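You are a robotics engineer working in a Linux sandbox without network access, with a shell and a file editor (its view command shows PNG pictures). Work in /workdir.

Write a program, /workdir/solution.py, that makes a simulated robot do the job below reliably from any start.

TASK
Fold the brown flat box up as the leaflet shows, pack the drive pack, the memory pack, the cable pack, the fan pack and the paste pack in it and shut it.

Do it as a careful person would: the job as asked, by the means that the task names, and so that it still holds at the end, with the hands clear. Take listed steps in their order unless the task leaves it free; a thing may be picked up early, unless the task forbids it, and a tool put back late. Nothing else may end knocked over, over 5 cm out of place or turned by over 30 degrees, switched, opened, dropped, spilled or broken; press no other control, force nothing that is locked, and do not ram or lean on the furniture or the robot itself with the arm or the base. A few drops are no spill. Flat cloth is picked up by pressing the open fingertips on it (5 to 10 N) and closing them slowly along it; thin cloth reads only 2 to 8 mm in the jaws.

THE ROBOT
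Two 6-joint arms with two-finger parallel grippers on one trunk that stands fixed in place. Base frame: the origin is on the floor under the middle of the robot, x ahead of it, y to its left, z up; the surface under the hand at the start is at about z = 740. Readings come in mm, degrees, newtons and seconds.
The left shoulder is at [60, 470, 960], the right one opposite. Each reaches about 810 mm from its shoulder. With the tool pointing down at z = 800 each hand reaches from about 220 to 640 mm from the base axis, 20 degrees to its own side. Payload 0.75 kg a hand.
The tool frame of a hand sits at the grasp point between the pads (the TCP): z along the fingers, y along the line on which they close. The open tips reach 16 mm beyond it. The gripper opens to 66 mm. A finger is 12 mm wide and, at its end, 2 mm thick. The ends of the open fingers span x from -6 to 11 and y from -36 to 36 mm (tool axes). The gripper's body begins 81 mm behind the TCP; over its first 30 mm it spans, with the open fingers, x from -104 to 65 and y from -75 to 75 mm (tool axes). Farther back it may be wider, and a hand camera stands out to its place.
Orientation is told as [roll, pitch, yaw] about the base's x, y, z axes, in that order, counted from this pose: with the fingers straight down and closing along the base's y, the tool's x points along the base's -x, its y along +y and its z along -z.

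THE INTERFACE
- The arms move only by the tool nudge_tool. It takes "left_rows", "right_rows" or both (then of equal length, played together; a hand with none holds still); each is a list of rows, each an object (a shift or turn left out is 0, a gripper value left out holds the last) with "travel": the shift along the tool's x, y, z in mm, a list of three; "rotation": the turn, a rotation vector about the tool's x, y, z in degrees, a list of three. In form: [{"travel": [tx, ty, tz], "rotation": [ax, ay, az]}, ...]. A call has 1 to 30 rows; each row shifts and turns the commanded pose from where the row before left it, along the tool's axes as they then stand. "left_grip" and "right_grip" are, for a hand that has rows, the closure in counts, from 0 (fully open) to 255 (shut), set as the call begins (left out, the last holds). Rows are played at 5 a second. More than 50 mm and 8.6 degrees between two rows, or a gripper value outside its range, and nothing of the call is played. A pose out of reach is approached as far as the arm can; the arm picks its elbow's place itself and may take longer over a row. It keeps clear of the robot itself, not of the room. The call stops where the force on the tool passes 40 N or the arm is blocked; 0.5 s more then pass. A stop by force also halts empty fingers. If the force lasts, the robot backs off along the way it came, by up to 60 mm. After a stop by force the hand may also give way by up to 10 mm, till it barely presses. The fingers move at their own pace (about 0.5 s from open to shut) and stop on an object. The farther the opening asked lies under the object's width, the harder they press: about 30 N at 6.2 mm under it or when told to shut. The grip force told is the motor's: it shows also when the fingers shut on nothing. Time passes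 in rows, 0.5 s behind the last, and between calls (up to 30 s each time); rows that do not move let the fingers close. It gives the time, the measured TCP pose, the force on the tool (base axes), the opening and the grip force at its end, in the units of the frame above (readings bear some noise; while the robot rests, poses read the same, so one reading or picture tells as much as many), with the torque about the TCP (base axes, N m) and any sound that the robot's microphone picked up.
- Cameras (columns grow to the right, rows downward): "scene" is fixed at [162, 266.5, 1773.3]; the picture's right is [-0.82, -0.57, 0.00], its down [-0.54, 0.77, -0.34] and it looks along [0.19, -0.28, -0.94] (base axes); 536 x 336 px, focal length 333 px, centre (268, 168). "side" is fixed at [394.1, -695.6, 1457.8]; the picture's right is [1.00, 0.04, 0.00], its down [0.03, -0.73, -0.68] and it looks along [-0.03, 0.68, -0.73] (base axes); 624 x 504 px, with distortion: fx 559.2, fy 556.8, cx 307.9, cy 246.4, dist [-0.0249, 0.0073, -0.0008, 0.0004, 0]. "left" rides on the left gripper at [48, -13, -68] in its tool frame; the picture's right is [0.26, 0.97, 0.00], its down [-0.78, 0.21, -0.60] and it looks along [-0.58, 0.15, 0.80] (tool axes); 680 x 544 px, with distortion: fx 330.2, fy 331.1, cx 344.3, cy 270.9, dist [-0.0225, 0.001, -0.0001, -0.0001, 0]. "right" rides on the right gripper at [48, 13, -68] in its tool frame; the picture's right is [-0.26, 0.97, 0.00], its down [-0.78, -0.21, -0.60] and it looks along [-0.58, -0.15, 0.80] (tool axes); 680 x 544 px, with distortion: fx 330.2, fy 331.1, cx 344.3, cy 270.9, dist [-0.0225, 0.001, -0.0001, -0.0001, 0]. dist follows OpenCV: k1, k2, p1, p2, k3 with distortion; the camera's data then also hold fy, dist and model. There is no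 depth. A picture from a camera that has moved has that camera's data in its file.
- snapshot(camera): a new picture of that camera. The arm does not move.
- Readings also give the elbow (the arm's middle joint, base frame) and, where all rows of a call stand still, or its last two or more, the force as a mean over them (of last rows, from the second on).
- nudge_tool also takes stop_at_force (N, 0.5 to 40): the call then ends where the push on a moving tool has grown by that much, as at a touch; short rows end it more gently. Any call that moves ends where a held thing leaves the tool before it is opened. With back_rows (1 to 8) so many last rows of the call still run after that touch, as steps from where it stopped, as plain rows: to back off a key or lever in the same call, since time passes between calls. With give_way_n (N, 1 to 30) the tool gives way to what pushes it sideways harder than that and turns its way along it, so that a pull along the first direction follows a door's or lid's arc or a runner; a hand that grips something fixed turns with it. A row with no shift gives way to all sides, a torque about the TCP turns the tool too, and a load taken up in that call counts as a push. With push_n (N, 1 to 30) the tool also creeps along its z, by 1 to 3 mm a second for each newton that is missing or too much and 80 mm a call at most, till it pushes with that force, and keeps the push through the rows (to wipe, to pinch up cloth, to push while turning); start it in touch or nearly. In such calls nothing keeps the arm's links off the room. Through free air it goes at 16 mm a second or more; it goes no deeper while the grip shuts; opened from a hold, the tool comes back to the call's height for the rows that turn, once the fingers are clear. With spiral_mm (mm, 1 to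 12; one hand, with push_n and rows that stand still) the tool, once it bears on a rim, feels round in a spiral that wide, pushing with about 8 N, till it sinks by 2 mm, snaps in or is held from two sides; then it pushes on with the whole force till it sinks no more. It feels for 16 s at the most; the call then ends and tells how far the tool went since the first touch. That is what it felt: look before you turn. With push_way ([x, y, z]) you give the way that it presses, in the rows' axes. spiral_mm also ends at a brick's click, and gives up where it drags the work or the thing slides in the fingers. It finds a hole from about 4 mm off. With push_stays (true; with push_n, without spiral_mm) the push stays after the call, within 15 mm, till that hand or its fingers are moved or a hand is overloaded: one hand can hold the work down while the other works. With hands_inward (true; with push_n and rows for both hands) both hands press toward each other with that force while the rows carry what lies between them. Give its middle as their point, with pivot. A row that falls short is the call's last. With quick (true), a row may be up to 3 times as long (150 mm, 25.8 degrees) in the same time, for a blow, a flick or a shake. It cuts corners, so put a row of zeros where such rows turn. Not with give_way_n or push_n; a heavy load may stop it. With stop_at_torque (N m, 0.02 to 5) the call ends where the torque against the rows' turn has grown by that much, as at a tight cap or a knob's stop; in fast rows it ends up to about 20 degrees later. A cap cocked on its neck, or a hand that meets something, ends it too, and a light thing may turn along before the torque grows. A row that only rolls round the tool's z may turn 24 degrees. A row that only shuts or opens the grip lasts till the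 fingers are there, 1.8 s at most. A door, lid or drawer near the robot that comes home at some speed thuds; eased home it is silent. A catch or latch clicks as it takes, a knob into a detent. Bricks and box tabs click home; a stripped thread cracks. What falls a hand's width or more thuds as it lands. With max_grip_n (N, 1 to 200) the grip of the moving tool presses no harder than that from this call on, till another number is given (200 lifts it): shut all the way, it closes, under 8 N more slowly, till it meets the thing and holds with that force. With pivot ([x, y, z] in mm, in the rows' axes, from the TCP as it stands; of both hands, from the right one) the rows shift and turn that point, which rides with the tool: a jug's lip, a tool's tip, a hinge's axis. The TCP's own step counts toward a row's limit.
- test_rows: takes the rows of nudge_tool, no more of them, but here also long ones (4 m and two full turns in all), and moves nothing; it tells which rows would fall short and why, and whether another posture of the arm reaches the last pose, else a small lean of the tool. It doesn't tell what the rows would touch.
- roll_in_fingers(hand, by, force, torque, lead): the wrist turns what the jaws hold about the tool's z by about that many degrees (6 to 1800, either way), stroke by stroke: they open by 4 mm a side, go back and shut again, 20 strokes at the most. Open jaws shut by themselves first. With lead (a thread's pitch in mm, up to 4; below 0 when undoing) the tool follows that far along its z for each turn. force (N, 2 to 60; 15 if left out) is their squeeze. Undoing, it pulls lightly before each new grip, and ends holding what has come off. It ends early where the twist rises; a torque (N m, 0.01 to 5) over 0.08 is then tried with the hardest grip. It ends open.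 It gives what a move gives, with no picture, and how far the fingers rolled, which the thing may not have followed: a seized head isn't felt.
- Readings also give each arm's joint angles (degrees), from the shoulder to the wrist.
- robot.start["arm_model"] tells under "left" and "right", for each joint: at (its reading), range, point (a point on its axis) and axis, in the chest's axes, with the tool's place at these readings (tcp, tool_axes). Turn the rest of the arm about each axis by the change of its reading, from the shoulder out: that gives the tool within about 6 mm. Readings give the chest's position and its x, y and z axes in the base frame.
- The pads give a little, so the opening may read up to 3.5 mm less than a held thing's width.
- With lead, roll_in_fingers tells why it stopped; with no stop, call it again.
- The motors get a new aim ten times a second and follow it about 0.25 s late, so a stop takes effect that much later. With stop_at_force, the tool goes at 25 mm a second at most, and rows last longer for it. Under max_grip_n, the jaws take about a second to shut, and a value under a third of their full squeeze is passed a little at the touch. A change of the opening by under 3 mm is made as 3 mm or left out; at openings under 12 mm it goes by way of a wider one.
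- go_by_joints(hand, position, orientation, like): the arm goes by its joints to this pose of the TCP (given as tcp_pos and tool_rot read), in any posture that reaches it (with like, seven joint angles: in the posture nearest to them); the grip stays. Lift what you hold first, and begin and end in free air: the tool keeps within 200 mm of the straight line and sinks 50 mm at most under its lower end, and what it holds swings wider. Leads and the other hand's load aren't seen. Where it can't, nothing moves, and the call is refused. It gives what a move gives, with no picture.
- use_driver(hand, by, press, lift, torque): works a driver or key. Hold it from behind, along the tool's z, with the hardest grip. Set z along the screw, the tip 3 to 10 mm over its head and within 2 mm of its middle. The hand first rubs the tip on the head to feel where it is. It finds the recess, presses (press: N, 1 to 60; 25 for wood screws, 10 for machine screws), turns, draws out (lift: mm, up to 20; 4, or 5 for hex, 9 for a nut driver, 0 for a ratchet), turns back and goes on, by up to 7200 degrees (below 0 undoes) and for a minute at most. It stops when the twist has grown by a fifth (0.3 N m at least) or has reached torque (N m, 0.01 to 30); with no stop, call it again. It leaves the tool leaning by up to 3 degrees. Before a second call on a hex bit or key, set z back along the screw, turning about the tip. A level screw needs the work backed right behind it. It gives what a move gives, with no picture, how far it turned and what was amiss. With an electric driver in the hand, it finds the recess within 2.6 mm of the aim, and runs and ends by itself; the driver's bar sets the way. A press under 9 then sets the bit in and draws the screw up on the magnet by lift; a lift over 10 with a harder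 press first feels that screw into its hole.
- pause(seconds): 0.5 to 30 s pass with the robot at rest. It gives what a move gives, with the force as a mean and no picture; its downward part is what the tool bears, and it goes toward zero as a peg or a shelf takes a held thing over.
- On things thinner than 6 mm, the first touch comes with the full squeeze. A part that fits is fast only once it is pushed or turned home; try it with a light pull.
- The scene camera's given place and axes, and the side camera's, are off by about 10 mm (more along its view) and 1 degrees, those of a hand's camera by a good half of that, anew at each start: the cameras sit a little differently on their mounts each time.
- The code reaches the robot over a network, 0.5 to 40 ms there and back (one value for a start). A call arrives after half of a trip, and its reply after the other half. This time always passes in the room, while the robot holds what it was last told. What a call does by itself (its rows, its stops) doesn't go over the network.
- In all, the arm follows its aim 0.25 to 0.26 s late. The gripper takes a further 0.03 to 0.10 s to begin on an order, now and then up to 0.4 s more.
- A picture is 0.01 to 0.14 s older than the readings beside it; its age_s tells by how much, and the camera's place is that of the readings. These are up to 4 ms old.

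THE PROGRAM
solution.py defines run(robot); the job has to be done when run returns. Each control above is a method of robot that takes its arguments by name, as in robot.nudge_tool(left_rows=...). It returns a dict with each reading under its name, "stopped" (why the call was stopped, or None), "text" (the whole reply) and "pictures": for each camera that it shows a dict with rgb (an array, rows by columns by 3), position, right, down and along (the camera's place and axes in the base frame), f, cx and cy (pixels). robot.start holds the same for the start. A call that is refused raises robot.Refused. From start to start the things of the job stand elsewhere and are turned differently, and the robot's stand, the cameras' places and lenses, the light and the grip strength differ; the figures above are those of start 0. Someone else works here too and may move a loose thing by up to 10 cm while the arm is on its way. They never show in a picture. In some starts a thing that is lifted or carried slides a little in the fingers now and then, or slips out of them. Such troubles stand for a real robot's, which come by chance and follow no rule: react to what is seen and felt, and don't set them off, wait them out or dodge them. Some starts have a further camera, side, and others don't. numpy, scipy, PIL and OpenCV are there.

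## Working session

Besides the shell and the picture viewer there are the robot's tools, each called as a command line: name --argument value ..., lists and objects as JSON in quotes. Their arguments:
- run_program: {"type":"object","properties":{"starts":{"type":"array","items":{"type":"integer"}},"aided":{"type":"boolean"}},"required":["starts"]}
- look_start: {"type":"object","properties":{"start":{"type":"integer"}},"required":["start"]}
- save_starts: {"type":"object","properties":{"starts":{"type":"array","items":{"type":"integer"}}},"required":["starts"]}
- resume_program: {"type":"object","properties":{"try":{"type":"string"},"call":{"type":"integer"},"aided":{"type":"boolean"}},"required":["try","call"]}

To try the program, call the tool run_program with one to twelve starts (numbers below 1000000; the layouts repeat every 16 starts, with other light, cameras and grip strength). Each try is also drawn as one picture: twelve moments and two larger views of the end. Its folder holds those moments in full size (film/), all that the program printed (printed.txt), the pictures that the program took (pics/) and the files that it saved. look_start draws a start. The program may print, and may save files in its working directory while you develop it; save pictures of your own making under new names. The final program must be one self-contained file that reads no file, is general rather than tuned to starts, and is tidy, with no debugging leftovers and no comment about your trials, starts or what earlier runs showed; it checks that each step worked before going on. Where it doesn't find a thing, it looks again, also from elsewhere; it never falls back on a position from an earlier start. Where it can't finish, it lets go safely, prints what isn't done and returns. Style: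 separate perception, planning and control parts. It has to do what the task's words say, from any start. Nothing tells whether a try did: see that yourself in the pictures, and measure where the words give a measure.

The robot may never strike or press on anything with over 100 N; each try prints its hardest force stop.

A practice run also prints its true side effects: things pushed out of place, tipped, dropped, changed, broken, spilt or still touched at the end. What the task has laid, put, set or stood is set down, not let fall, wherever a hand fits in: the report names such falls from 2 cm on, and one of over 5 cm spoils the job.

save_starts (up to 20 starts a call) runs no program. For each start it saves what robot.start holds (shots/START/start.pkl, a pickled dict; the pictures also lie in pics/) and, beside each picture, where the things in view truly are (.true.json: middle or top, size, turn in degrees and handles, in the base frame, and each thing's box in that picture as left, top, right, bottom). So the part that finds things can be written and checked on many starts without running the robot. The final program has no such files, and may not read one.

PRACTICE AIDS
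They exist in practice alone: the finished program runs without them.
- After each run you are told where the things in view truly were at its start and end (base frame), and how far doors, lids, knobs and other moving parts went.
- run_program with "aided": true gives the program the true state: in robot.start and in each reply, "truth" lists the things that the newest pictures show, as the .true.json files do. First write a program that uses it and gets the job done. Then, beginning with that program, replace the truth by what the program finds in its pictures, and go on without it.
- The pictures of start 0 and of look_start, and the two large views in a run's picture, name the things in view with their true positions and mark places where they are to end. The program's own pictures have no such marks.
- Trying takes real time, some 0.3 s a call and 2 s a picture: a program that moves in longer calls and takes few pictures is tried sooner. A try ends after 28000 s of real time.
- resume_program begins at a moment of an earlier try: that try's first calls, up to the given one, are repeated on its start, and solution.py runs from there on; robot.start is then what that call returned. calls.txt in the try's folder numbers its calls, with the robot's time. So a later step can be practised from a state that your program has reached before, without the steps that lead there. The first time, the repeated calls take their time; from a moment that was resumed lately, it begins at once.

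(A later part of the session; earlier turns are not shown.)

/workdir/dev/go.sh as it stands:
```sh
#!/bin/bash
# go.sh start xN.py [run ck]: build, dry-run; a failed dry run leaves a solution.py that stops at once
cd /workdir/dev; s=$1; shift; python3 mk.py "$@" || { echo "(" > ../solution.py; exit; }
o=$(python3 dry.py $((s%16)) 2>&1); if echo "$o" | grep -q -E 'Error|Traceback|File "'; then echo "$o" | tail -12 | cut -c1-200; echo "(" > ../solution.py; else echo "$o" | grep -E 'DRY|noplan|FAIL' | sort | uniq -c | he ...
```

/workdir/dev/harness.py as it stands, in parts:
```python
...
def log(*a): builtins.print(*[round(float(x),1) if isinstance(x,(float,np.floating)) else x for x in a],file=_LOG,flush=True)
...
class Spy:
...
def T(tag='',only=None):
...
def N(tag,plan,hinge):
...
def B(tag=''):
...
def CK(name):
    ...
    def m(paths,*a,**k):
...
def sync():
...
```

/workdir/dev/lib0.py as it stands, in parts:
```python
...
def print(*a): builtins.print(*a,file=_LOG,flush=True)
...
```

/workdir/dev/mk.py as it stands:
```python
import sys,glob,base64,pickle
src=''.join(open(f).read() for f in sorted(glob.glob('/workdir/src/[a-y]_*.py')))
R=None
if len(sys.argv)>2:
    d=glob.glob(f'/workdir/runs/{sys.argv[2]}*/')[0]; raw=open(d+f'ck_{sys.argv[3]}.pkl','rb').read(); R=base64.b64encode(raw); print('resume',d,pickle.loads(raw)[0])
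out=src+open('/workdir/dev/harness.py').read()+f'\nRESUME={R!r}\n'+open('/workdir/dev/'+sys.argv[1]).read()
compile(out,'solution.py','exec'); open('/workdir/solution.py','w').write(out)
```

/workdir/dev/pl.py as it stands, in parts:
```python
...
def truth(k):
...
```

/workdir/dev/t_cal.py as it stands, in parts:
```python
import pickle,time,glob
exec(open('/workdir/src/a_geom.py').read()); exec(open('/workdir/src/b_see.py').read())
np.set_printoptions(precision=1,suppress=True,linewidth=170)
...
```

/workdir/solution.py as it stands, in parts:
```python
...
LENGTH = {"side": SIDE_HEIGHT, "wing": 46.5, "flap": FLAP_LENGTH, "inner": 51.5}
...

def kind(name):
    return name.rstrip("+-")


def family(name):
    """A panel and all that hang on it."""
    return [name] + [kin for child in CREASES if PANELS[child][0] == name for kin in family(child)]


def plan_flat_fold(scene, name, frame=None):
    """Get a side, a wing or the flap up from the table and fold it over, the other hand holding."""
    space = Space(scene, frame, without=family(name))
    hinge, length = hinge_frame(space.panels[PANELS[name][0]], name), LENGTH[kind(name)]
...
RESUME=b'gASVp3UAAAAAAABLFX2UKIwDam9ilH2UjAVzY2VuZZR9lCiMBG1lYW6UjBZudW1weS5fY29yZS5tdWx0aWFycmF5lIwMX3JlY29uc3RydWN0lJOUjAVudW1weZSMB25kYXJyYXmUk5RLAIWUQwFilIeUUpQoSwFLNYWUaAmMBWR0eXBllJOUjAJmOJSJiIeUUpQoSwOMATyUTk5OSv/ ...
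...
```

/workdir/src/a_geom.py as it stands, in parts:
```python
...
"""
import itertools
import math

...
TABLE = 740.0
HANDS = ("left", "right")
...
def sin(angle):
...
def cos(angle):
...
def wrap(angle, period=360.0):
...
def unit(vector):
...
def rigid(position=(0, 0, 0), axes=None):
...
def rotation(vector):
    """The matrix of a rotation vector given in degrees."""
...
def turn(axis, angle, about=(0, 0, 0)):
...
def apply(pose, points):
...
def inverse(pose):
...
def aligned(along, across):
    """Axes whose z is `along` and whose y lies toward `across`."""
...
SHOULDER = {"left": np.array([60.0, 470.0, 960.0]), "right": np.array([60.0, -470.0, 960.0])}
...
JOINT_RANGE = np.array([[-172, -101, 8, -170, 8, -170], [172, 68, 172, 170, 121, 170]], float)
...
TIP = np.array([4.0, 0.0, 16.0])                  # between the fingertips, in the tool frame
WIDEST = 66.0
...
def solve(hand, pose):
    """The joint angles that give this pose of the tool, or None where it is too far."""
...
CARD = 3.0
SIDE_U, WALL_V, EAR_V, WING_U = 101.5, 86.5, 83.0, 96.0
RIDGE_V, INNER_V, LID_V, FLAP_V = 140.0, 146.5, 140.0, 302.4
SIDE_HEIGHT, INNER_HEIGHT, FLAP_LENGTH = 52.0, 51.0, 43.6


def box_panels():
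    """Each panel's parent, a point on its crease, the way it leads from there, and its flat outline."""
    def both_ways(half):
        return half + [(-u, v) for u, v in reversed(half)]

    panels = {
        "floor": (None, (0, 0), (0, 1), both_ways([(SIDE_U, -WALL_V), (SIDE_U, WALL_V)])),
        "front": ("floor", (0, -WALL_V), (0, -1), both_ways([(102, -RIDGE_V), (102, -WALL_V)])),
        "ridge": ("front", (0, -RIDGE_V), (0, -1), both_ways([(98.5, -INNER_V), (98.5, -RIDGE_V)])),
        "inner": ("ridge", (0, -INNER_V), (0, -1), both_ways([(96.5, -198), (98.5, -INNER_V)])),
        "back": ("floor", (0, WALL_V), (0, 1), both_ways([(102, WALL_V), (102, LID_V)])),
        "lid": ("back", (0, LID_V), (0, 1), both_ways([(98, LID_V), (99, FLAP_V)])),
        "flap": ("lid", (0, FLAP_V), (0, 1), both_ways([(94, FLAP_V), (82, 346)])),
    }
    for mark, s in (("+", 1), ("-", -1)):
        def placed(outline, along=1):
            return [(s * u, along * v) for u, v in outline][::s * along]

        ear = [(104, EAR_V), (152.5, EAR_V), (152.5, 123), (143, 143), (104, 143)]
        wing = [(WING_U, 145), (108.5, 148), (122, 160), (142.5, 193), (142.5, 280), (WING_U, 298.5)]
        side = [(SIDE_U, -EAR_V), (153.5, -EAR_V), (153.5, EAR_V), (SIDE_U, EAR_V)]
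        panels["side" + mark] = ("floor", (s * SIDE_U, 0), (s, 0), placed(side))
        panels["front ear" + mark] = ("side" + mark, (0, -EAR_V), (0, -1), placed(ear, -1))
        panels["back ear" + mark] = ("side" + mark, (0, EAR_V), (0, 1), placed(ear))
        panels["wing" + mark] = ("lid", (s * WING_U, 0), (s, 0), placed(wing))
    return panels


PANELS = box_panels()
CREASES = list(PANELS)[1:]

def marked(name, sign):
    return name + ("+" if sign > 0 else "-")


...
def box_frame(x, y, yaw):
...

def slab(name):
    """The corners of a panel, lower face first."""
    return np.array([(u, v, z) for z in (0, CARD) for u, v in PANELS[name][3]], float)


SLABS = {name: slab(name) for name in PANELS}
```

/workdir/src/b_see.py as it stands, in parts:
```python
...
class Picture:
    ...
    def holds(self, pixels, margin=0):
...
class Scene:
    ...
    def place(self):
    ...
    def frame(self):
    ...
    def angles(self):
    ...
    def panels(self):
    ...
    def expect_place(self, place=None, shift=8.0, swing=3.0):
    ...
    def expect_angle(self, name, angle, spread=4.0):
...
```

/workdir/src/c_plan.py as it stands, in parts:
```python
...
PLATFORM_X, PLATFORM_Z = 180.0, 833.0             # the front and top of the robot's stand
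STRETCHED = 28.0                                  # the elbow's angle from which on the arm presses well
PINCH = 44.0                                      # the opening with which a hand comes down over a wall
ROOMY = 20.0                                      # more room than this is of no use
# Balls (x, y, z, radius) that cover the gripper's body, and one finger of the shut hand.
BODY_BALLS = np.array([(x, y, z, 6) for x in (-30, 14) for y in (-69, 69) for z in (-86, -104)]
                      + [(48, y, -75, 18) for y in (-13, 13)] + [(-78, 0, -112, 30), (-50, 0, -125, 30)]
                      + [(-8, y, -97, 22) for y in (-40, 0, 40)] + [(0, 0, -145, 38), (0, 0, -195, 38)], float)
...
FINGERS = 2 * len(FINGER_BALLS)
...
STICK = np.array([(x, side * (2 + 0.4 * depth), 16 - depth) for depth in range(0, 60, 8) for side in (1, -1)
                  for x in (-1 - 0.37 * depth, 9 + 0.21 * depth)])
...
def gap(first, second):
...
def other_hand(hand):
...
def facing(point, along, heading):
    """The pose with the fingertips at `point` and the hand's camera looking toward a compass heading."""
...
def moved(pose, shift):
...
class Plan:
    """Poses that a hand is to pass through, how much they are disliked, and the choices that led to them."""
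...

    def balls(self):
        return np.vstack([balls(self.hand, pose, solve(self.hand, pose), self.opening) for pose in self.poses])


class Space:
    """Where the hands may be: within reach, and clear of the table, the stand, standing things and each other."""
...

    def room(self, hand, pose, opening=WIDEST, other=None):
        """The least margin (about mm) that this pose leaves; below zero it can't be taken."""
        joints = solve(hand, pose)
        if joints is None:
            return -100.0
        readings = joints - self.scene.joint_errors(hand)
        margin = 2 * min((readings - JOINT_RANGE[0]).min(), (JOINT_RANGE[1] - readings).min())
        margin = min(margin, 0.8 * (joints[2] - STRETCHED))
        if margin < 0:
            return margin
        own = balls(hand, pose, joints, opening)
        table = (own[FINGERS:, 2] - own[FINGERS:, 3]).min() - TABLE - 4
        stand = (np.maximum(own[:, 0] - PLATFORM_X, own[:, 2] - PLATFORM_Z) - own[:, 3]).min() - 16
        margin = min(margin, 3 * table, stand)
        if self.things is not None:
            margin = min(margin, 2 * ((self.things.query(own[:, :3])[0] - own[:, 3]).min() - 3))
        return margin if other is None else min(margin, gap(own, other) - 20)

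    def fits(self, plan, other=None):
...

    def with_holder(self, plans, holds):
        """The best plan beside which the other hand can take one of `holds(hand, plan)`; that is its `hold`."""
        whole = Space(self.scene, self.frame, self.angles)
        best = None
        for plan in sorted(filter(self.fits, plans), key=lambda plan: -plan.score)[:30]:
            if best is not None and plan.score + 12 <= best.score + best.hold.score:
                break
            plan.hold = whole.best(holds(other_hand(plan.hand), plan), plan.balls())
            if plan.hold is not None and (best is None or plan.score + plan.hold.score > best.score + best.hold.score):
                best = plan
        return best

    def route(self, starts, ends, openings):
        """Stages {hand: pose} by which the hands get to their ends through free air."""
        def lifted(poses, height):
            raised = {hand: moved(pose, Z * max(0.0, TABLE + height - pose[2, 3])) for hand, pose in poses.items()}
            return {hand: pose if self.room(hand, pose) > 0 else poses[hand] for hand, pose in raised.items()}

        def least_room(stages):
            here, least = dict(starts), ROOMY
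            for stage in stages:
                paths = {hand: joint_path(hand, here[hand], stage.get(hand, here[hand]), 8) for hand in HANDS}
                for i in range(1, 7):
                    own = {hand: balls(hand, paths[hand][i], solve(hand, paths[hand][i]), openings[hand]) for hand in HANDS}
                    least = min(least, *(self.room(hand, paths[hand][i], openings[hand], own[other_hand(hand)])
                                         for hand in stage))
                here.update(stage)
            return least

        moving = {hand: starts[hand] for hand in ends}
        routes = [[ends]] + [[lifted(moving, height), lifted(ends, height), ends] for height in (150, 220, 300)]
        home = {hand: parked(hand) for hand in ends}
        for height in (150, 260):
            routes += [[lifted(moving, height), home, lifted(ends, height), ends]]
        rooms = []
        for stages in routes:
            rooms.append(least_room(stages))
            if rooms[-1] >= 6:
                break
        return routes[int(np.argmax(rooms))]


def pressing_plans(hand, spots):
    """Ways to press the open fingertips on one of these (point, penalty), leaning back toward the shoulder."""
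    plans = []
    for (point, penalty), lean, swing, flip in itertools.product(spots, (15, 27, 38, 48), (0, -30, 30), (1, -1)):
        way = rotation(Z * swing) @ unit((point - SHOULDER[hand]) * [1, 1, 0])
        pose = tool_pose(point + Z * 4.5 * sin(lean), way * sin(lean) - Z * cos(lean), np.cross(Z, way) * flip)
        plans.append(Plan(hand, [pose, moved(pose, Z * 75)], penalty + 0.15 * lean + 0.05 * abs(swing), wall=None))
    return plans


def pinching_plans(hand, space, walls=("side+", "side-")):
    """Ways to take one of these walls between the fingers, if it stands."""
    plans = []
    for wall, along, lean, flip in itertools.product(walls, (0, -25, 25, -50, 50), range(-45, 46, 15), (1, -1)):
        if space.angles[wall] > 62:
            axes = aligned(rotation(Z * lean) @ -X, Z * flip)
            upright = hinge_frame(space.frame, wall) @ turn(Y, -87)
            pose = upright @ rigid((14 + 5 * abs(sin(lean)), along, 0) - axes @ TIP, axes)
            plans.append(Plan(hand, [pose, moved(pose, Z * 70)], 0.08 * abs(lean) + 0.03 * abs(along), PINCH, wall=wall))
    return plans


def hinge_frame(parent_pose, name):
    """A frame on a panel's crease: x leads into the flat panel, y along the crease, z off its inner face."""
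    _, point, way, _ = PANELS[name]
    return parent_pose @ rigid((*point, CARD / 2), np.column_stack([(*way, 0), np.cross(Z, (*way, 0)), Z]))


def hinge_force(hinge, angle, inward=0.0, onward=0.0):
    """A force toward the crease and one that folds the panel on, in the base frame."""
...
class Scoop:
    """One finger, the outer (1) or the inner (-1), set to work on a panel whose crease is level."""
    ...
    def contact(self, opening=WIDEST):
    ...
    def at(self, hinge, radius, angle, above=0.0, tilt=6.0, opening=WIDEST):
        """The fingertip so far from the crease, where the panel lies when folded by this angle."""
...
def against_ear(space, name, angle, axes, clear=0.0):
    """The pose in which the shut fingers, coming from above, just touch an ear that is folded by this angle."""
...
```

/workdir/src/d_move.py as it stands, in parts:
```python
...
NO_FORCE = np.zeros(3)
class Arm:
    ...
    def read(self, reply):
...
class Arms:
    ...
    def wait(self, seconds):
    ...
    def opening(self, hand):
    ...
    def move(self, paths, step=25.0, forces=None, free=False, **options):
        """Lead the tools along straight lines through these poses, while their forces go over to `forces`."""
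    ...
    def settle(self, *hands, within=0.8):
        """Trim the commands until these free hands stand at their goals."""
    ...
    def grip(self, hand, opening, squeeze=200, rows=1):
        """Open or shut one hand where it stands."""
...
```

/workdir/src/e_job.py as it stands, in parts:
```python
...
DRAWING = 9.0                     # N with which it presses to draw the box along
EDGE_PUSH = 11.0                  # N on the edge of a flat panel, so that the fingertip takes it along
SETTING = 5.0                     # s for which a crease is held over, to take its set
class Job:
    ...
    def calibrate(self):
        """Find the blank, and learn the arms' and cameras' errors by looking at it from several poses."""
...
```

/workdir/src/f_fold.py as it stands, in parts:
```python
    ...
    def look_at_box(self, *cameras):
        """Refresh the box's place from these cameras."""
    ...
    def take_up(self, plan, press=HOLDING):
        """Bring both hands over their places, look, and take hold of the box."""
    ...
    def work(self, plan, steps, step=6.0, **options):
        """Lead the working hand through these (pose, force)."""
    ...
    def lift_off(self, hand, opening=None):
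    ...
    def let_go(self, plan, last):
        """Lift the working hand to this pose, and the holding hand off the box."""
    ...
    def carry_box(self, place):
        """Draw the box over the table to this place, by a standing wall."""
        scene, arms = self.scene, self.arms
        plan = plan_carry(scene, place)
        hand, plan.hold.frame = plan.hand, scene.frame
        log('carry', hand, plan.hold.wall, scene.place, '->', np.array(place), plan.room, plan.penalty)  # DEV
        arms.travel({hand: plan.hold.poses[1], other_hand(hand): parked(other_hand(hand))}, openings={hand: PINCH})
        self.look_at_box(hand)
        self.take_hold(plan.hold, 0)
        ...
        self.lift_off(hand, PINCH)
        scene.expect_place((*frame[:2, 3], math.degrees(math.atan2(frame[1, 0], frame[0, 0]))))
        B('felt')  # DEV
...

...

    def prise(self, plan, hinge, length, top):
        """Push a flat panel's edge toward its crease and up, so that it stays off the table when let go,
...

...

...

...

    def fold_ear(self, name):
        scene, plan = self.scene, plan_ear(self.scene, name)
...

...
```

```bash
cd /workdir
python3 - <<'EOF'
import re
p='/workdir/src/c_plan.py'; s=open(p).read()
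s=s.replace('''BODY_BALLS = np.array([(x, y, z, 6) for x in (-30, 14) for y in (-69, 69) for z in (-86, -104)]
                      + [(48, y, -75, 18) for y in (-13, 13)] + [(-78, 0, -112, 30), (-50, 0, -125, 30)]''','''BODY_BALLS = np.array([(x, y, z, 6) for x in (-30, 22) for y in (-69, 69) for z in (-86, -104)]
                      + [(52, y, -88, 16) for y in (-13, 13)] + [(-84, 0, -118, 30), (-50, 0, -125, 22)]''')
a=s.index('    def with_holder'); b=s.index('    def route')
s=s[:a]+'''    def fitting(self, plans):
        return sorted(filter(self.fits, plans), key=lambda plan: -plan.score)

'''+s[b:]
a=s.index('def pressing_plans'); b=s.index('def pinching_plans')
s=s[:a]+'''def paired(plans, holds, cost=lambda plan, hold: 0.0):
    """The best of these fitting plans beside which the other hand can take one of the fitting holds."""
    best, best_score = None, -np.inf
    for plan, hold in itertools.product(plans, holds):
        penalty = plan.penalty + hold.penalty + cost(plan, hold)
        if hold.hand != plan.hand and plan.room + hold.room - penalty > best_score:
            room = gap(plan.balls, hold.balls) - 20
            score = min(plan.room, room) + min(hold.room, room) - penalty
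            if room > 0 and score > best_score:
                best, best_score = (plan, hold), score
    if best is None:
        return None
    best[0].hold, best[0].worth = best[1], best_score
    return best[0]


def pressing_plans(hands, spots):
    """Ways to press the shut fingers on one of these (point, penalty), leaning back toward the shoulder."""
    plans = []
    for hand, (point, penalty), lean, swing, roll in itertools.product(
            hands, spots, (12, 25, 37, 48), (0, -25, 25, -50, 50), (0, 90, 180, 270)):
        way = rotation(Z * swing) @ unit((point - SHOULDER[hand]) * [1, 1, 0])
        axes = aligned(way * sin(lean) - Z * cos(lean), np.cross(Z, way)) @ rotation(Z * roll)
        pose = rigid(point - Z * ((STICK - TIP) @ axes[2]).min() - axes @ TIP, axes)
        plans.append(Plan(hand, [pose, moved(pose, Z * 75)], penalty + 0.15 * lean + 0.03 * abs(swing), 0.0,
                          wall=None, point=point))
    return plans


'''+s[b:]
a=s.index('def pinching_plans'); b=s.index('def hinge_frame')
s=s[:a]+'''def pinching_plans(hands, space, walls):
    """Ways to take one of these walls between the fingers, if it stands."""
    plans = []
    for hand, wall, along, lean, flip in itertools.product(hands, walls, (0, -25, 25, -50, 50), range(-45, 46, 15), (1, -1)):
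        if space.angles[wall] > 62 and abs(along) < HALF_WIDTH[kind(wall)]:
            axes = aligned(rotation(Z * lean) @ -X, Z * flip)
            upright = space.hinge(wall) @ turn(Y, -87)
            pose = upright @ rigid((LENGTH[kind(wall)] - 30 + 5 * abs(sin(lean)), along, 0) - axes @ TIP, axes)
            plans.append(Plan(hand, [pose, moved(pose, Z * 70)], 0.08 * abs(lean) + 0.03 * abs(along), PINCH,
                              wall=wall, point=apply(pose, TIP)))
    return plans


'''+s[b:]
s=s.replace('''    def balls(self):
        return np.vstack([balls(self.hand, pose, solve''','''    @functools.cached_property
    def balls(self):
        return np.vstack([balls(self.hand, pose, solve''')
s=s.replace('''    def room(self, hand, pose, opening=WIDEST, other=None):''','''    def hinge(self, name):
        return hinge_frame(self.panels[PANELS[name][0]], name)

    def room(self, hand, pose, opening=WIDEST, other=None):''')
s=s.replace('''    """A frame on a panel's crease: x leads into the flat panel, y along the crease, z off its inner face."""''','''    """A frame amid a panel's crease: x leads into the flat panel, y along the crease, z off its inner face."""''')
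open(p,'w').write(s)
p='/workdir/src/a_geom.py'; s=open(p).read()
s=s.replace('import itertools\n','import functools\nimport itertools\n')
s=s.replace('("lid", (s * WING_U, 0), (s, 0)','("lid", (s * WING_U, 236), (s, 0)')
s=s.replace('("side" + mark, (0, -EAR_V), (0, -1)','("side" + mark, (s * 128, -EAR_V), (0, -1)').replace('("side" + mark, (0, EAR_V), (0, 1)','("side" + mark, (s * 128, EAR_V), (0, 1)')
s=s.replace('''SIDE_HEIGHT, INNER_HEIGHT, FLAP_LENGTH = 52.0, 51.0, 43.6
''','''LENGTH = {"side": 52.0, "wing": 46.5, "flap": 43.6, "front": 53.5}      # from a panel's crease to its edge
HALF_WIDTH = {"side": 70.0, "wing": 35.0, "flap": 70.0, "front": 80.0}  # how far from its middle it is worked
''')
s=s.replace('''def marked(name, sign):
    return name + ("+" if sign > 0 else "-")
''','''def kind(name):
    return name.rstrip("+-")


def twin(name):
    return kind(name) + ("-" if name.endswith("+") else "+")


def family(name):
    """A panel and all that hang on it."""
    return [name] + [kin for child in CREASES if PANELS[child][0] == name for kin in family(child)]
''')
open(p,'w').write(s)
EOF
cat > src/c_steps.py <<'EOF'


# ---- plans for the folding steps; each takes the box where it is or where it might be

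TIPPED = 50.0                     # how far the blank is tipped over a pinned panel
OVERFOLD = {"side": 138.0, "wing": 146.0, "flap": 146.0}
LEANS = range(-30, 31, 10)


def offsets(name):
    return [along for along in (0, -28, 28, -55, 55) if abs(along) < HALF_WIDTH[kind(name)]]


def working_hands(plans):
    """The hands that may hold while one of these plans is worked."""
    return sorted({other_hand(plan.hand) for plan in plans})


def plan_tipping(scene, pinned, frame=None):
    """Pin one flat panel, tip the blank up over it by the edge of its twin, then pinch the twin and set it down."""
    space = Space(scene, frame, without=family(twin(pinned)))
    pivot = space.hinge(pinned) @ turn(Z, 180)
    length = LENGTH[kind(pinned)]
    span = np.linalg.norm((space.hinge(twin(pinned)) - pivot)[:3, 3])
    plans = []
    for hand, along, lean, flip in itertools.product(HANDS, offsets(pinned), range(-20, 21, 10), (1, -1)):
        scoop = Scoop(along, lean, flip)
        poses = [scoop.at(pivot, span + length + 7, 0, above) for above in (75, 0)]
        poses += [scoop.at(pivot, span + length, angle, 0, tilt) for angle, tilt in ((TIPPED, 6), (14, 22), (TIPPED, 30))]
        poses += [scoop.at(pivot @ rigid(X * span), length - 25, 90, above, 0, 0) for above in (0, 70)]
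        stiff = abs(np.dot(unit((poses[1][:3, 3] - SHOULDER[hand]) * [1, 1, 0]), pivot[:3, 0]))
        plans.append(Plan(hand, poses, 0.5 * abs(lean) + 0.04 * abs(along) + 15 * stiff, scoop=scoop, span=span))
    plans = space.fitting(plans)
    tipped = Space(scene, pivot @ turn(Y, -TIPPED - 4) @ inverse(pivot) @ space.frame, {pinned: TIPPED + 4})
    spots = [(apply(pivot, (-22, along, CARD / 2)), 0.0) for along in offsets(pinned)]
    spots = [(point, 0.1 * abs(apply(inverse(space.frame), point)[1] - (30 if kind(pinned) == "side" else 220)))
             for point, _ in spots]
    return paired(plans, tipped.fitting(pressing_plans(working_hands(plans), spots)),
                  lambda plan, hold: 0.15 * abs(apply(inverse(pivot), hold.point)[1] - plan.scoop.along))


def plan_sweep(scene, name, frame=None):
    """Fold a side, a wing or the flap over with one finger, the other hand pressing beside it."""
    space = Space(scene, frame, without=family(name))
    hinge, length = space.hinge(name), LENGTH[kind(name)]
    plans = []
    for hand, along, lean, flip in itertools.product(HANDS, offsets(name), LEANS, (1, -1)):
        scoop = Scoop(along, lean, flip)
        poses = [scoop.at(hinge, length + beyond, angle, above) for beyond, angle, above in
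                 ((6, 0, 75), (6, 0, 0), (0, 45, 0), (-12, 90, 0), (-12, 138, 0), (-4, 50, 50))]
        plans.append(Plan(hand, poses, 0.3 * abs(lean) + 0.04 * abs(along), scoop=scoop))
    plans = space.fitting(plans)
    spots = [(apply(hinge, (-depth, along, CARD / 2)), 0.08 * depth) for depth in (65, 90, 115) for along in range(-60, 61, 30)]
    return paired(plans, Space(scene, frame).fitting(pressing_plans(working_hands(plans), spots)),
                  lambda plan, hold: 0.1 * abs(apply(inverse(hinge), hold.point)[1] - plan.scoop.along))


def plan_ear(scene, name, frame=None):
    """Sweep an ear inward with the shut fingers, the other hand holding its side."""
    side = PANELS[name][0]
    space = Space(scene, frame, without=[name, side])
    corner = np.sign(SLABS[name].mean(0) * [1, 1, 0])
    wanted = space.frame[:3, :3] @ unit(corner * [-1, 1, 0]) * 0.27
    plans = []
    for hand, (lean, way), heading in itertools.product(
            HANDS, [(0, 0)] + list(itertools.product((15, 28), range(0, 360, 30))), range(0, 360, 90)):
        top = np.array([sin(lean) * cos(way), sin(lean) * sin(way), cos(lean)])
        if np.dot(top, wanted) >= 0:
            axes = facing(np.zeros(3), -top, heading + heading_of(space.frame) + 45)[:3, :3]
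            start, end = against_ear(space, name, 0, axes, 8), against_ear(space, name, 72, axes)
            sweep = [against_ear(space, name, angle, axes) for angle in (50, 100, 142)]
            plans.append(Plan(hand, [moved(start, Z * 65), start, *sweep, moved(end, Z * 65)],
                              30 * np.linalg.norm(top[:2] - wanted[:2]), 0.0, axes=axes))
    plans, whole = space.fitting(plans), Space(scene, frame)
    return paired(plans, whole.fitting(pinching_plans(working_hands(plans), whole, [side])))


LIFT = 45.0                       # how far the box is lifted for a finger to get under it
RIDGE = rigid((-3.0, 0.0, 55.0))                  # from the front wall's crease to its top, when it stands
# The inner finger's way: radius and angle about the crease, then about the ridge with the hand's tilt and opening.
FRONT_SWEEP = [(88, 22), (88, 45), (88, 70), (90, 90)]
ROLL = [(37, 118, 40, 25), (38, 150, 40, 50), (38, 180, 32, 50), (37, 208, 15, 39), (36, 225, 2, 31)]


def plan_front(scene, frame=None):
    """Get under the front panels while the other hand lifts the box, raise them and roll them over."""
    space = Space(scene, frame, without=family("front") + ["front ear+", "front ear-"])
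    hinge = space.hinge("front")
    plans = []
    for hand, along, lean, flip in itertools.product(HANDS, (0, -25, 25), range(-20, 21, 10), (1, -1)):
        scoop = Scoop(along, lean, flip, -1)
        poses = [scoop.at(hinge, 135, 0, above, 40, 0) for above in (75, 8)] + [scoop.at(hinge, 88, 70, 0, 40, 0)]
        poses += [scoop.at(hinge @ RIDGE, radius, angle, 0, *grip) for radius, angle, *grip in ROLL[1::3]]
        poses += [scoop.at(hinge, 14, 100, above, 0, 12) for above in (0, 70)]
        plans.append(Plan(hand, poses, 0.4 * abs(lean) + 0.05 * abs(along), 20.0, scoop=scoop))
    plans, whole = space.fitting(plans), Space(scene, frame)
    return paired(plans, whole.fitting(pinching_plans(working_hands(plans), whole, ("side+", "side-"))))


def box_way(start, end):
    """The moves that take the box from one place to another, bit by bit."""
    change = np.array([end[0] - start[0], end[1] - start[1], wrap(end[2] - start[2])])
    parts = 2 + int(abs(change[2]) // 15)
    return [box_frame(*(start + change * part / parts)) @ inverse(box_frame(*start)) for part in range(parts + 1)]


def plan_carry(scene, place):
    """Take the box by a standing wall and draw it to this place."""
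    space, plans = Space(scene), []
    for plan in space.fitting(pinching_plans(HANDS, space, ("side+", "side-"))):
        way = [move @ plan.poses[0] for move in box_way(scene.place, place)]
        plans.append(Plan(plan.hand, [*way, moved(way[-1], Z * 70)], plan.penalty + ROOMY - plan.room, PINCH, hold=plan))
    return Space(scene, without=list(PANELS)).best(plans)


def plan_slide(scene, place):
    """Press on the floor and draw the box to this place. The fingers grip the card only while nearly upright."""
    space, start = Space(scene), scene.place
    change = np.array([place[0] - start[0], place[1] - start[1], wrap(place[2] - start[2])])
    frames = box_way(start, place)
    plans = []
    for hand, u, v, lean, heading in itertools.product(HANDS, (0, -35, 35), (0, -30, 30), (0, 12, 20), range(0, 360, 45)):
        point = apply(space.frame, (u, v, CARD + 4.5 * sin(lean)))
        back = rotation(Z * -change[2] / 2) @ unit((SHOULDER[hand] - point) * [1, 1, 0])
        level = np.array([cos(heading), sin(heading), 0])
        if lean == 0 or abs(np.dot(level, back)) > 0.7:
            pose = facing(point, -Z * cos(lean) - level * np.sign(np.dot(level, back)) * sin(lean), heading)
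            poses = [moved(pose, Z * 75), *(frame @ pose for frame in frames), moved(frames[-1] @ pose, Z * 75)]
            plans.append(Plan(hand, poses, 0.4 * lean + 0.04 * math.hypot(u, v)))
    fitting = [plan for plan in plans if space.fits(Plan(plan.hand, plan.poses[:2]))]
    return Space(scene, without=list(PANELS)).best(fitting)
EOF
python3 - <<'EOF'
p='/workdir/src/a_geom.py'; s=open(p).read()
s=s.replace('''def slab(name):''','''def heading_of(frame):
    return math.degrees(math.atan2(frame[1, 0], frame[0, 0]))


def slab(name):''')
open(p,'w').write(s)
EOF
cat dev/pl.py dev/f3.py
```

```text
import sys,pickle,glob,os
os.chdir('/tmp'); exec(''.join(open(f).read() for f in sorted(glob.glob('/workdir/src/[a-y]_*.py'))))
np.set_printoptions(precision=0,suppress=True,linewidth=200)
st=pickle.load(open('/workdir/shots/5/start.pkl','rb')); sc=Scene(st)
import json,time
def truth(k):
    D={}
    for f in glob.glob(f'/workdir/shots/{k}/pics/*.true.json'):
        d=json.load(open(f)); d=d if isinstance(d,list) else [v for v in d.values() if isinstance(v,list)][0]
        D.update({x['name']:x for x in d})
    return D
exec(open('/workdir/dev/pl.py').read())
from multiprocessing import Pool
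def one(a):
    n,place=a; sc.mean[33:]=0; sc.expect_place(place)
    if kind(n)!='side':
        for k in CREASES[:3]+['side+','side-','front ear+','front ear-','back ear+','back ear-']: sc.expect_angle(k,90)
    p=plan_flat_fold(sc,n)
    if p is None: return '   .    '
    H=hinge_frame(sc.panels[PANELS[n][0]],n); t=apply(inverse(H)@p.hold.poses[0],TIP)
    return '%s%2d/%2d/%2d'%(p.hand[0],abs(p.scoop.lean),abs(t[1]-p.scoop.along),min(p.room,p.hold.room))
with Pool(2) as P:
  for n,ys in(('side-',(-160,-100,-40,20)),('side+',(-160,-100,-40,20)),('wing-',(-300,-240,-180,-120)),('wing+',(-300,-240,-180,-120)),('flap',(-300,-240,-180,-120))):
    print(n,ys)
    for x in(350,390,430):
        r=P.map(one,[(n,(x,y,yaw)) for yaw in(-20,0,20) for y in ys]); print(x,' | '.join(' '.join(r[i*4:i*4+4]) for i in range(3)))
```

```bash
cd /workdir; cat > dev/fm.py <<'EOF'
"""fm.py 'expr' state xs ys yaws : feasibility map; expr uses sc"""
exec(open('/workdir/dev/pl.py').read())
from multiprocessing import Pool
TRAY=CREASES[:3]+['side+','side-','front ear+','front ear-','back ear+','back ear-']
STATES={'flat':{}, 'half':{'side+':28,'side-':50},'sides':{'side+':82,'side-':82},'ears':{'side+':82,'side-':82,**{k:80 for k in CREASES if 'ear' in k}},'tray':{k:90 for k in TRAY}}
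STATES['wings']={**STATES['tray'],'wing+':87,'wing-':87}; STATES['all']={**STATES['wings'],'flap':87}
def one(a):
    expr,state,place=a; sc.mean[33:]=0; sc.expect_place(place)
    for k,v in STATES[state].items(): sc.expect_angle(k,v)
    p=eval(expr)
    return '  . ' if p is None else '%s%3d'%(p.hand[0],getattr(p,'worth',p.score))
if __name__=='__main__':
    state,xs,ys,yaws=sys.argv[1],*map(eval,sys.argv[2:5])
    with Pool(2) as P:
        for expr in sys.argv[5:]:
            t=time.time(); print(expr,'y',ys,'| yaw',yaws)
            for x in xs:
                r=P.map(one,[(expr,state,(x,y,yaw)) for yaw in yaws for y in ys],1); n=len(ys); print(x,' | '.join(' '.join(r[i*n:i*n+n]) for i in range(len(yaws))))
            print('  %.1f s each'%((time.time()-t)*2/len(xs)/len(ys)/len(yaws)))
EOF
python3 dev/fm.py flat '(370,410,450)' '(-170,-120,-70,-20,30)' '(-25,0,25)' 'plan_tipping(sc,"side+")' 'plan_tipping(sc,"side-")'
python3 - <<'EOF'
exec(open('/workdir/dev/pl.py').read())
for k in range(16):
    D=truth(k); b=D['brown flat box']; print(k,np.round(b['centre'][:2]),round(b['yaw']),end=' ; ')
EOF
```

```text
plan_tipping(sc,"side+") y (-170, -120, -70, -20, 30) | yaw (-25, 0, 25)
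370   .  l  3 l  2 l  0 l -4 |   .    .    .    .    .  | r-23 r-13 r-11 r -8 r -4
410   .    .  l  9 l 18 l 14 |   .  l -6 l -8 r-10 r -6 | r -9 r  3 r 11 r 14 r 13
450   .    .  l -8 l  2 l  8 |   .  l-20 l-14 l-18 r-13 |   .  r  3 r 15 r 11 r  1
  0.2 s each
plan_tipping(sc,"side-") y (-170, -120, -70, -20, 30) | yaw (-25, 0, 25)
370 r 18 r 17 r 15 r  9 r  3 |   .    .    .    .    .  |   .  l-23 l -8 l  0 l  6
410 r 22 r 22 r 18 r 14 r  9 | r-10 r-14   .    .    .  |   .    .  l  9 l 16 l 18
450 r 13 r 15 r 13 r  9 r -1 |   .    .    .    .    .  |   .    .    .  l  7 l 15
  0.2 s each
0 [399. -46.] 10 ; 1 [411. -69.] -12 ; 2 [412. -15.] -6 ; 3 [399.  32.] 180 ; 4 [464. -95.] -5 ; 5 [406. -84.] 2 ; 6 [ 411. -172.] -24 ; 7 [439. -99.] 3 ; 8 [ 443. -132.] 32 ; 9 [352. -67.] -30 ; 10 [450. -73.] -13 ; 11 [ 455. -154.] -4 ; 12 [444. -90.] 2 ; 13 [369. -12.] 15 ; 14 [ 424. -179.] 7 ; 15 [ 389. -100.] -1 ; 
```

```bash
cd /workdir; cat >> dev/pl.py <<'EOF'
def why(space,hand,pose,opening=66):
    j=solve(hand,pose)
    if j is None: return 'far'
    own=balls(hand,pose,j,opening); m={'jnt%d'%np.minimum(j-JOINT_RANGE[0],JOINT_RANGE[1]-j).argmin():2*min((j-JOINT_RANGE[0]).min(),(JOINT_RANGE[1]-j).min()),'str':.8*(j[2]-STRETCHED),
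      'tab':3*((own[FINGERS:,2]-own[FINGERS:,3]).min()-TABLE-4),'stand':(np.maximum(own[:,0]-PLATFORM_X,own[:,2]-PLATFORM_Z)-own[:,3]).min()-16}
    if space.things is not None: d=space.things.query(own[:,:3])[0]-own[:,3]; m['thing%d'%d.argmin()]=2*(d.min()-3)
    k=min(m,key=m.get); return '%s %.0f'%(k,m[k])
def show(p,space=None):
    if p is None: print(None); return
    space=space or Space(sc)
    for q in (p,getattr(p,'hold',None)):
        if q is not None: print(' ',q.hand,'room %.0f pen %.0f'%(q.room,q.penalty),vars(q.scoop) if hasattr(q,'scoop') else '','lean %.0f'%math.degrees(math.acos(-q.poses[0][2,2])),[why(space,q.hand,x,q.opening) for x in q.poses])
EOF
python3 - <<'EOF'
exec(open('/workdir/dev/pl.py').read())
for pl in((410,-70,0),(450,-70,0),(410,-20,-25)):
    sc.expect_place(pl); show(plan_tipping(sc,'side+'))
sc.expect_place((410,-70,0)); show(plan_tipping(sc,'side-'))
sc.expect_place((410,-170,0)); show(plan_tipping(sc,'side-'))
EOF
```

```text
  left room 0 pen 16 {'along': 0, 'lean': 20, 'flip': -1, 'finger': 1} lean 21 ['stand 20', 'stand 0', 'str 10', 'stand 13', 'str 29', 'str 32', 'str 30']
  right room 19 pen 8  lean 12 ['jnt1 20', 'str 19']
  left room 20 pen 19 {'along': -55, 'lean': 20, 'flip': -1, 'finger': 1} lean 21 ['str 46', 'stand 39', 'str 20', 'stand 34', 'str 37', 'str 40', 'str 38']
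  right room 15 pen 14  lean 25 ['jnt1 15', 'str 18']
  left room 16 pen 14 {'along': -28, 'lean': 0, 'flip': 1, 'finger': 1} lean 6 ['str 51', 'stand 23', 'str 16', 'stand 28', 'str 42', 'str 42', 'str 40']
  right room 20 pen 5  lean 25 ['jnt1 21', 'str 23']
None
  right room 10 pen 23 {'along': 0, 'lean': 20, 'flip': 1, 'finger': 1} lean 21 ['str 27', 'jnt1 26', 'str 44', 'str 10', 'str 23', 'str 41', 'str 39']
  left room 10 pen 4  lean 25 ['stand 10', 'str 21']
```

```bash
cd /workdir; python3 - <<'EOF'
p='/workdir/src/f_fold.py'; s=open(p).read()
a=s.index('    def prise'); b=s.index('    def fold_ear')
s=s[:a]+'''    def tip(self, plan, pinned):
        """Give a pair of flat panels their first bend."""
        scene, arms = self.scene, self.arms
        self.take_up(plan, PINNING)
        hand, scoop, length = plan.hand, plan.scoop, LENGTH[kind(pinned)]
        pivot, reach = Space(scene).hinge(pinned) @ turn(Z, 180), plan.span + length
        arms[hand].contact = scoop.contact()
        arms.move({hand: scoop.at(pivot, reach + 8, 0, 8)}, free=True)
        arms.settle(hand, within=1.5)
        self.work(plan, [(scoop.at(pivot, reach + 7, 0), -Z * 4)], 4.0)
        self.work(plan, [(scoop.at(pivot, reach - 1, 0), hinge_force(pivot, 0, push) - Z * 4) for push in (2, EDGE_PUSH)], 2.0)
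        N('pushed', plan, pivot)  # DEV
        self.work(plan, [(scoop.at(pivot, reach - 1, angle), hinge_force(pivot, angle, EDGE_PUSH, 1.5))
                         for angle in np.linspace(0, TIPPED, 7)[1:]], 10.0)
        arms.wait(3.0)
        N('tipped', plan, pivot)  # DEV
        self.work(plan, [(scoop.at(pivot, reach + beyond, angle, 0, tilt), NO_FORCE)
                         for beyond, angle, tilt in ((-1, TIPPED, 6), (20, 38, 14), (18, 26, 22), (12, 13, 22))], 14.0)
        N('out', plan, pivot)  # DEV
        self.work(plan, [(scoop.at(pivot, reach - 24, angle, 0, tilt), hinge_force(pivot, angle, 0, 1.5))
                         for angle, tilt in ((16, 22), (30, 27), (TIPPED - 4, 30))], 12.0)
        N('again', plan, pivot)  # DEV
        arms[hand].contact = TIP
        self.work(plan, [(scoop.at(pivot, reach - 25, TIPPED - 4, 0, 30, 0), NO_FORCE)], 9.0, openings={hand: 0})
        arms.grip(hand, 0)
        N('pinched', plan, pivot)  # DEV
        self.lift_off(plan.hold.hand)
        way = []
        for share in (0.25, 0.5, 0.75, 1.0):
            tipped = (TIPPED - 4) * (1 - share)
            crease = pivot @ rigid(plan.span * np.array([cos(tipped), 0, sin(tipped)]))
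            way.append((scoop.at(crease, length - 25, 60 + 30 * share, 0, 30 * (1 - share), 0), -Z * 5 * share ** 3))
        self.work(plan, way, 10.0)
        arms.wait(2.0)
        N('down', plan, pivot @ rigid(X * plan.span))  # DEV
        self.lift_off(hand, WIDEST)
        scene.expect_angle(pinned, 25, 8)
        scene.expect_angle(twin(pinned), 45, 8)

    def sweep(self, plan, name):
        """Fold a panel over whose edge is off the table."""
        scene, arms = self.scene, self.arms
        self.take_up(plan)
        hinge, length = Space(scene).hinge(name), LENGTH[kind(name)]
        scoop, end = plan.scoop, OVERFOLD[kind(name)]
        arms[plan.hand].contact = scoop.contact()
        start = max(scene.angles[name] - 25, 0)
        arms.move({plan.hand: [scoop.at(hinge, length + 10, start, 40), scoop.at(hinge, length + 10, start, 4)]}, free=True)
        self.work(plan, [(scoop.at(hinge, length + 2, start), -Z * 2)]
                  + [(scoop.at(hinge, length - inset, angle), hinge_force(hinge, angle, push, 2 + angle / 32))
                     for inset, angle, push in ((6, 25, 3), (12, 55, 0), (12, 85, 0), (12, 112, 0), (12, end, 0))
                     if angle > start])
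        arms.wait(SETTING)
        N('over', plan, hinge)  # DEV
        self.work(plan, [(scoop.at(hinge, length + beyond, angle), NO_FORCE) for beyond, angle in ((-12, 100), (-4, 50))], 10.0)
        self.let_go(plan, scoop.at(hinge, length - 4, 50, 50))
        scene.expect_angle(name, 82, 6)

'''+s[b:]
s=s.replace("(*frame[:2, 3], math.degrees(math.atan2(frame[1, 0], frame[0, 0])))","(*frame[:2, 3], heading_of(frame))")
open(p,'w').write(s)
p='/workdir/src/e_job.py'; s=open(p).read()
s=s.replace('''EDGE_PUSH = 11.0 ''','''PINNING = 18.0                    # N with which it pins a flat panel
EDGE_PUSH = 7.0  ''')
open(p,'w').write(s)
EOF
cat > dev/x10.py <<'EOF'
def main(j):
    if RESUME is None: j.calibrate(); B(); CK('cal')
    ps=[(p,n) for n in('side+','side-') for p in[plan_tipping(j.scene,n)] if p]
    if not ps: log('noplan'); return
    p,n=max(ps,key=lambda a:a[0].worth); log('pin',n,vars(p.scoop)); j.tip(p,n); T('tip done'); sync(); j.look_at_box('scene',*HANDS); B(); CK('tip')
    for m in(twin(n),n):
        p=plan_sweep(j.scene,m)
        if p is None: log('noplan',m); continue
        j.sweep(p,m); T('swept'); sync()
    CK('sides')
EOF
dev/go.sh 1 x10.py; python3 - <<'EOF'
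exec(open('/workdir/dev/pl.py').read())
for k in range(16):
    D=truth(k); b=D['brown flat box']; sc.expect_place((*b['centre'][:2],b['yaw'])); print(k,[(p.hand[0],round(p.worth)) if p else None for n in('side+','side-') for p in[plan_tipping(sc,n)]],end=' ; ')
EOF
```

```text
built
0 [('r', -20), None] ; 1 [('l', 7), ('r', 4)] ; 2 [('l', -9), None] ; 3 [None, None] ; 4 [('l', -24), None] ; 5 [None, None] ; 6 [None, ('r', 21)] ; 7 [('l', -11), None] ; 8 [('r', 11), None] ; 9 [('l', -2), ('r', 15)] ; 10 [('l', -8), ('r', -8)] ; 11 [None, None] ; 12 [('l', -13), None] ; 13 [None, ('l', -23)] ; 14 [None, None] ; 15 [None, None] ; 
```

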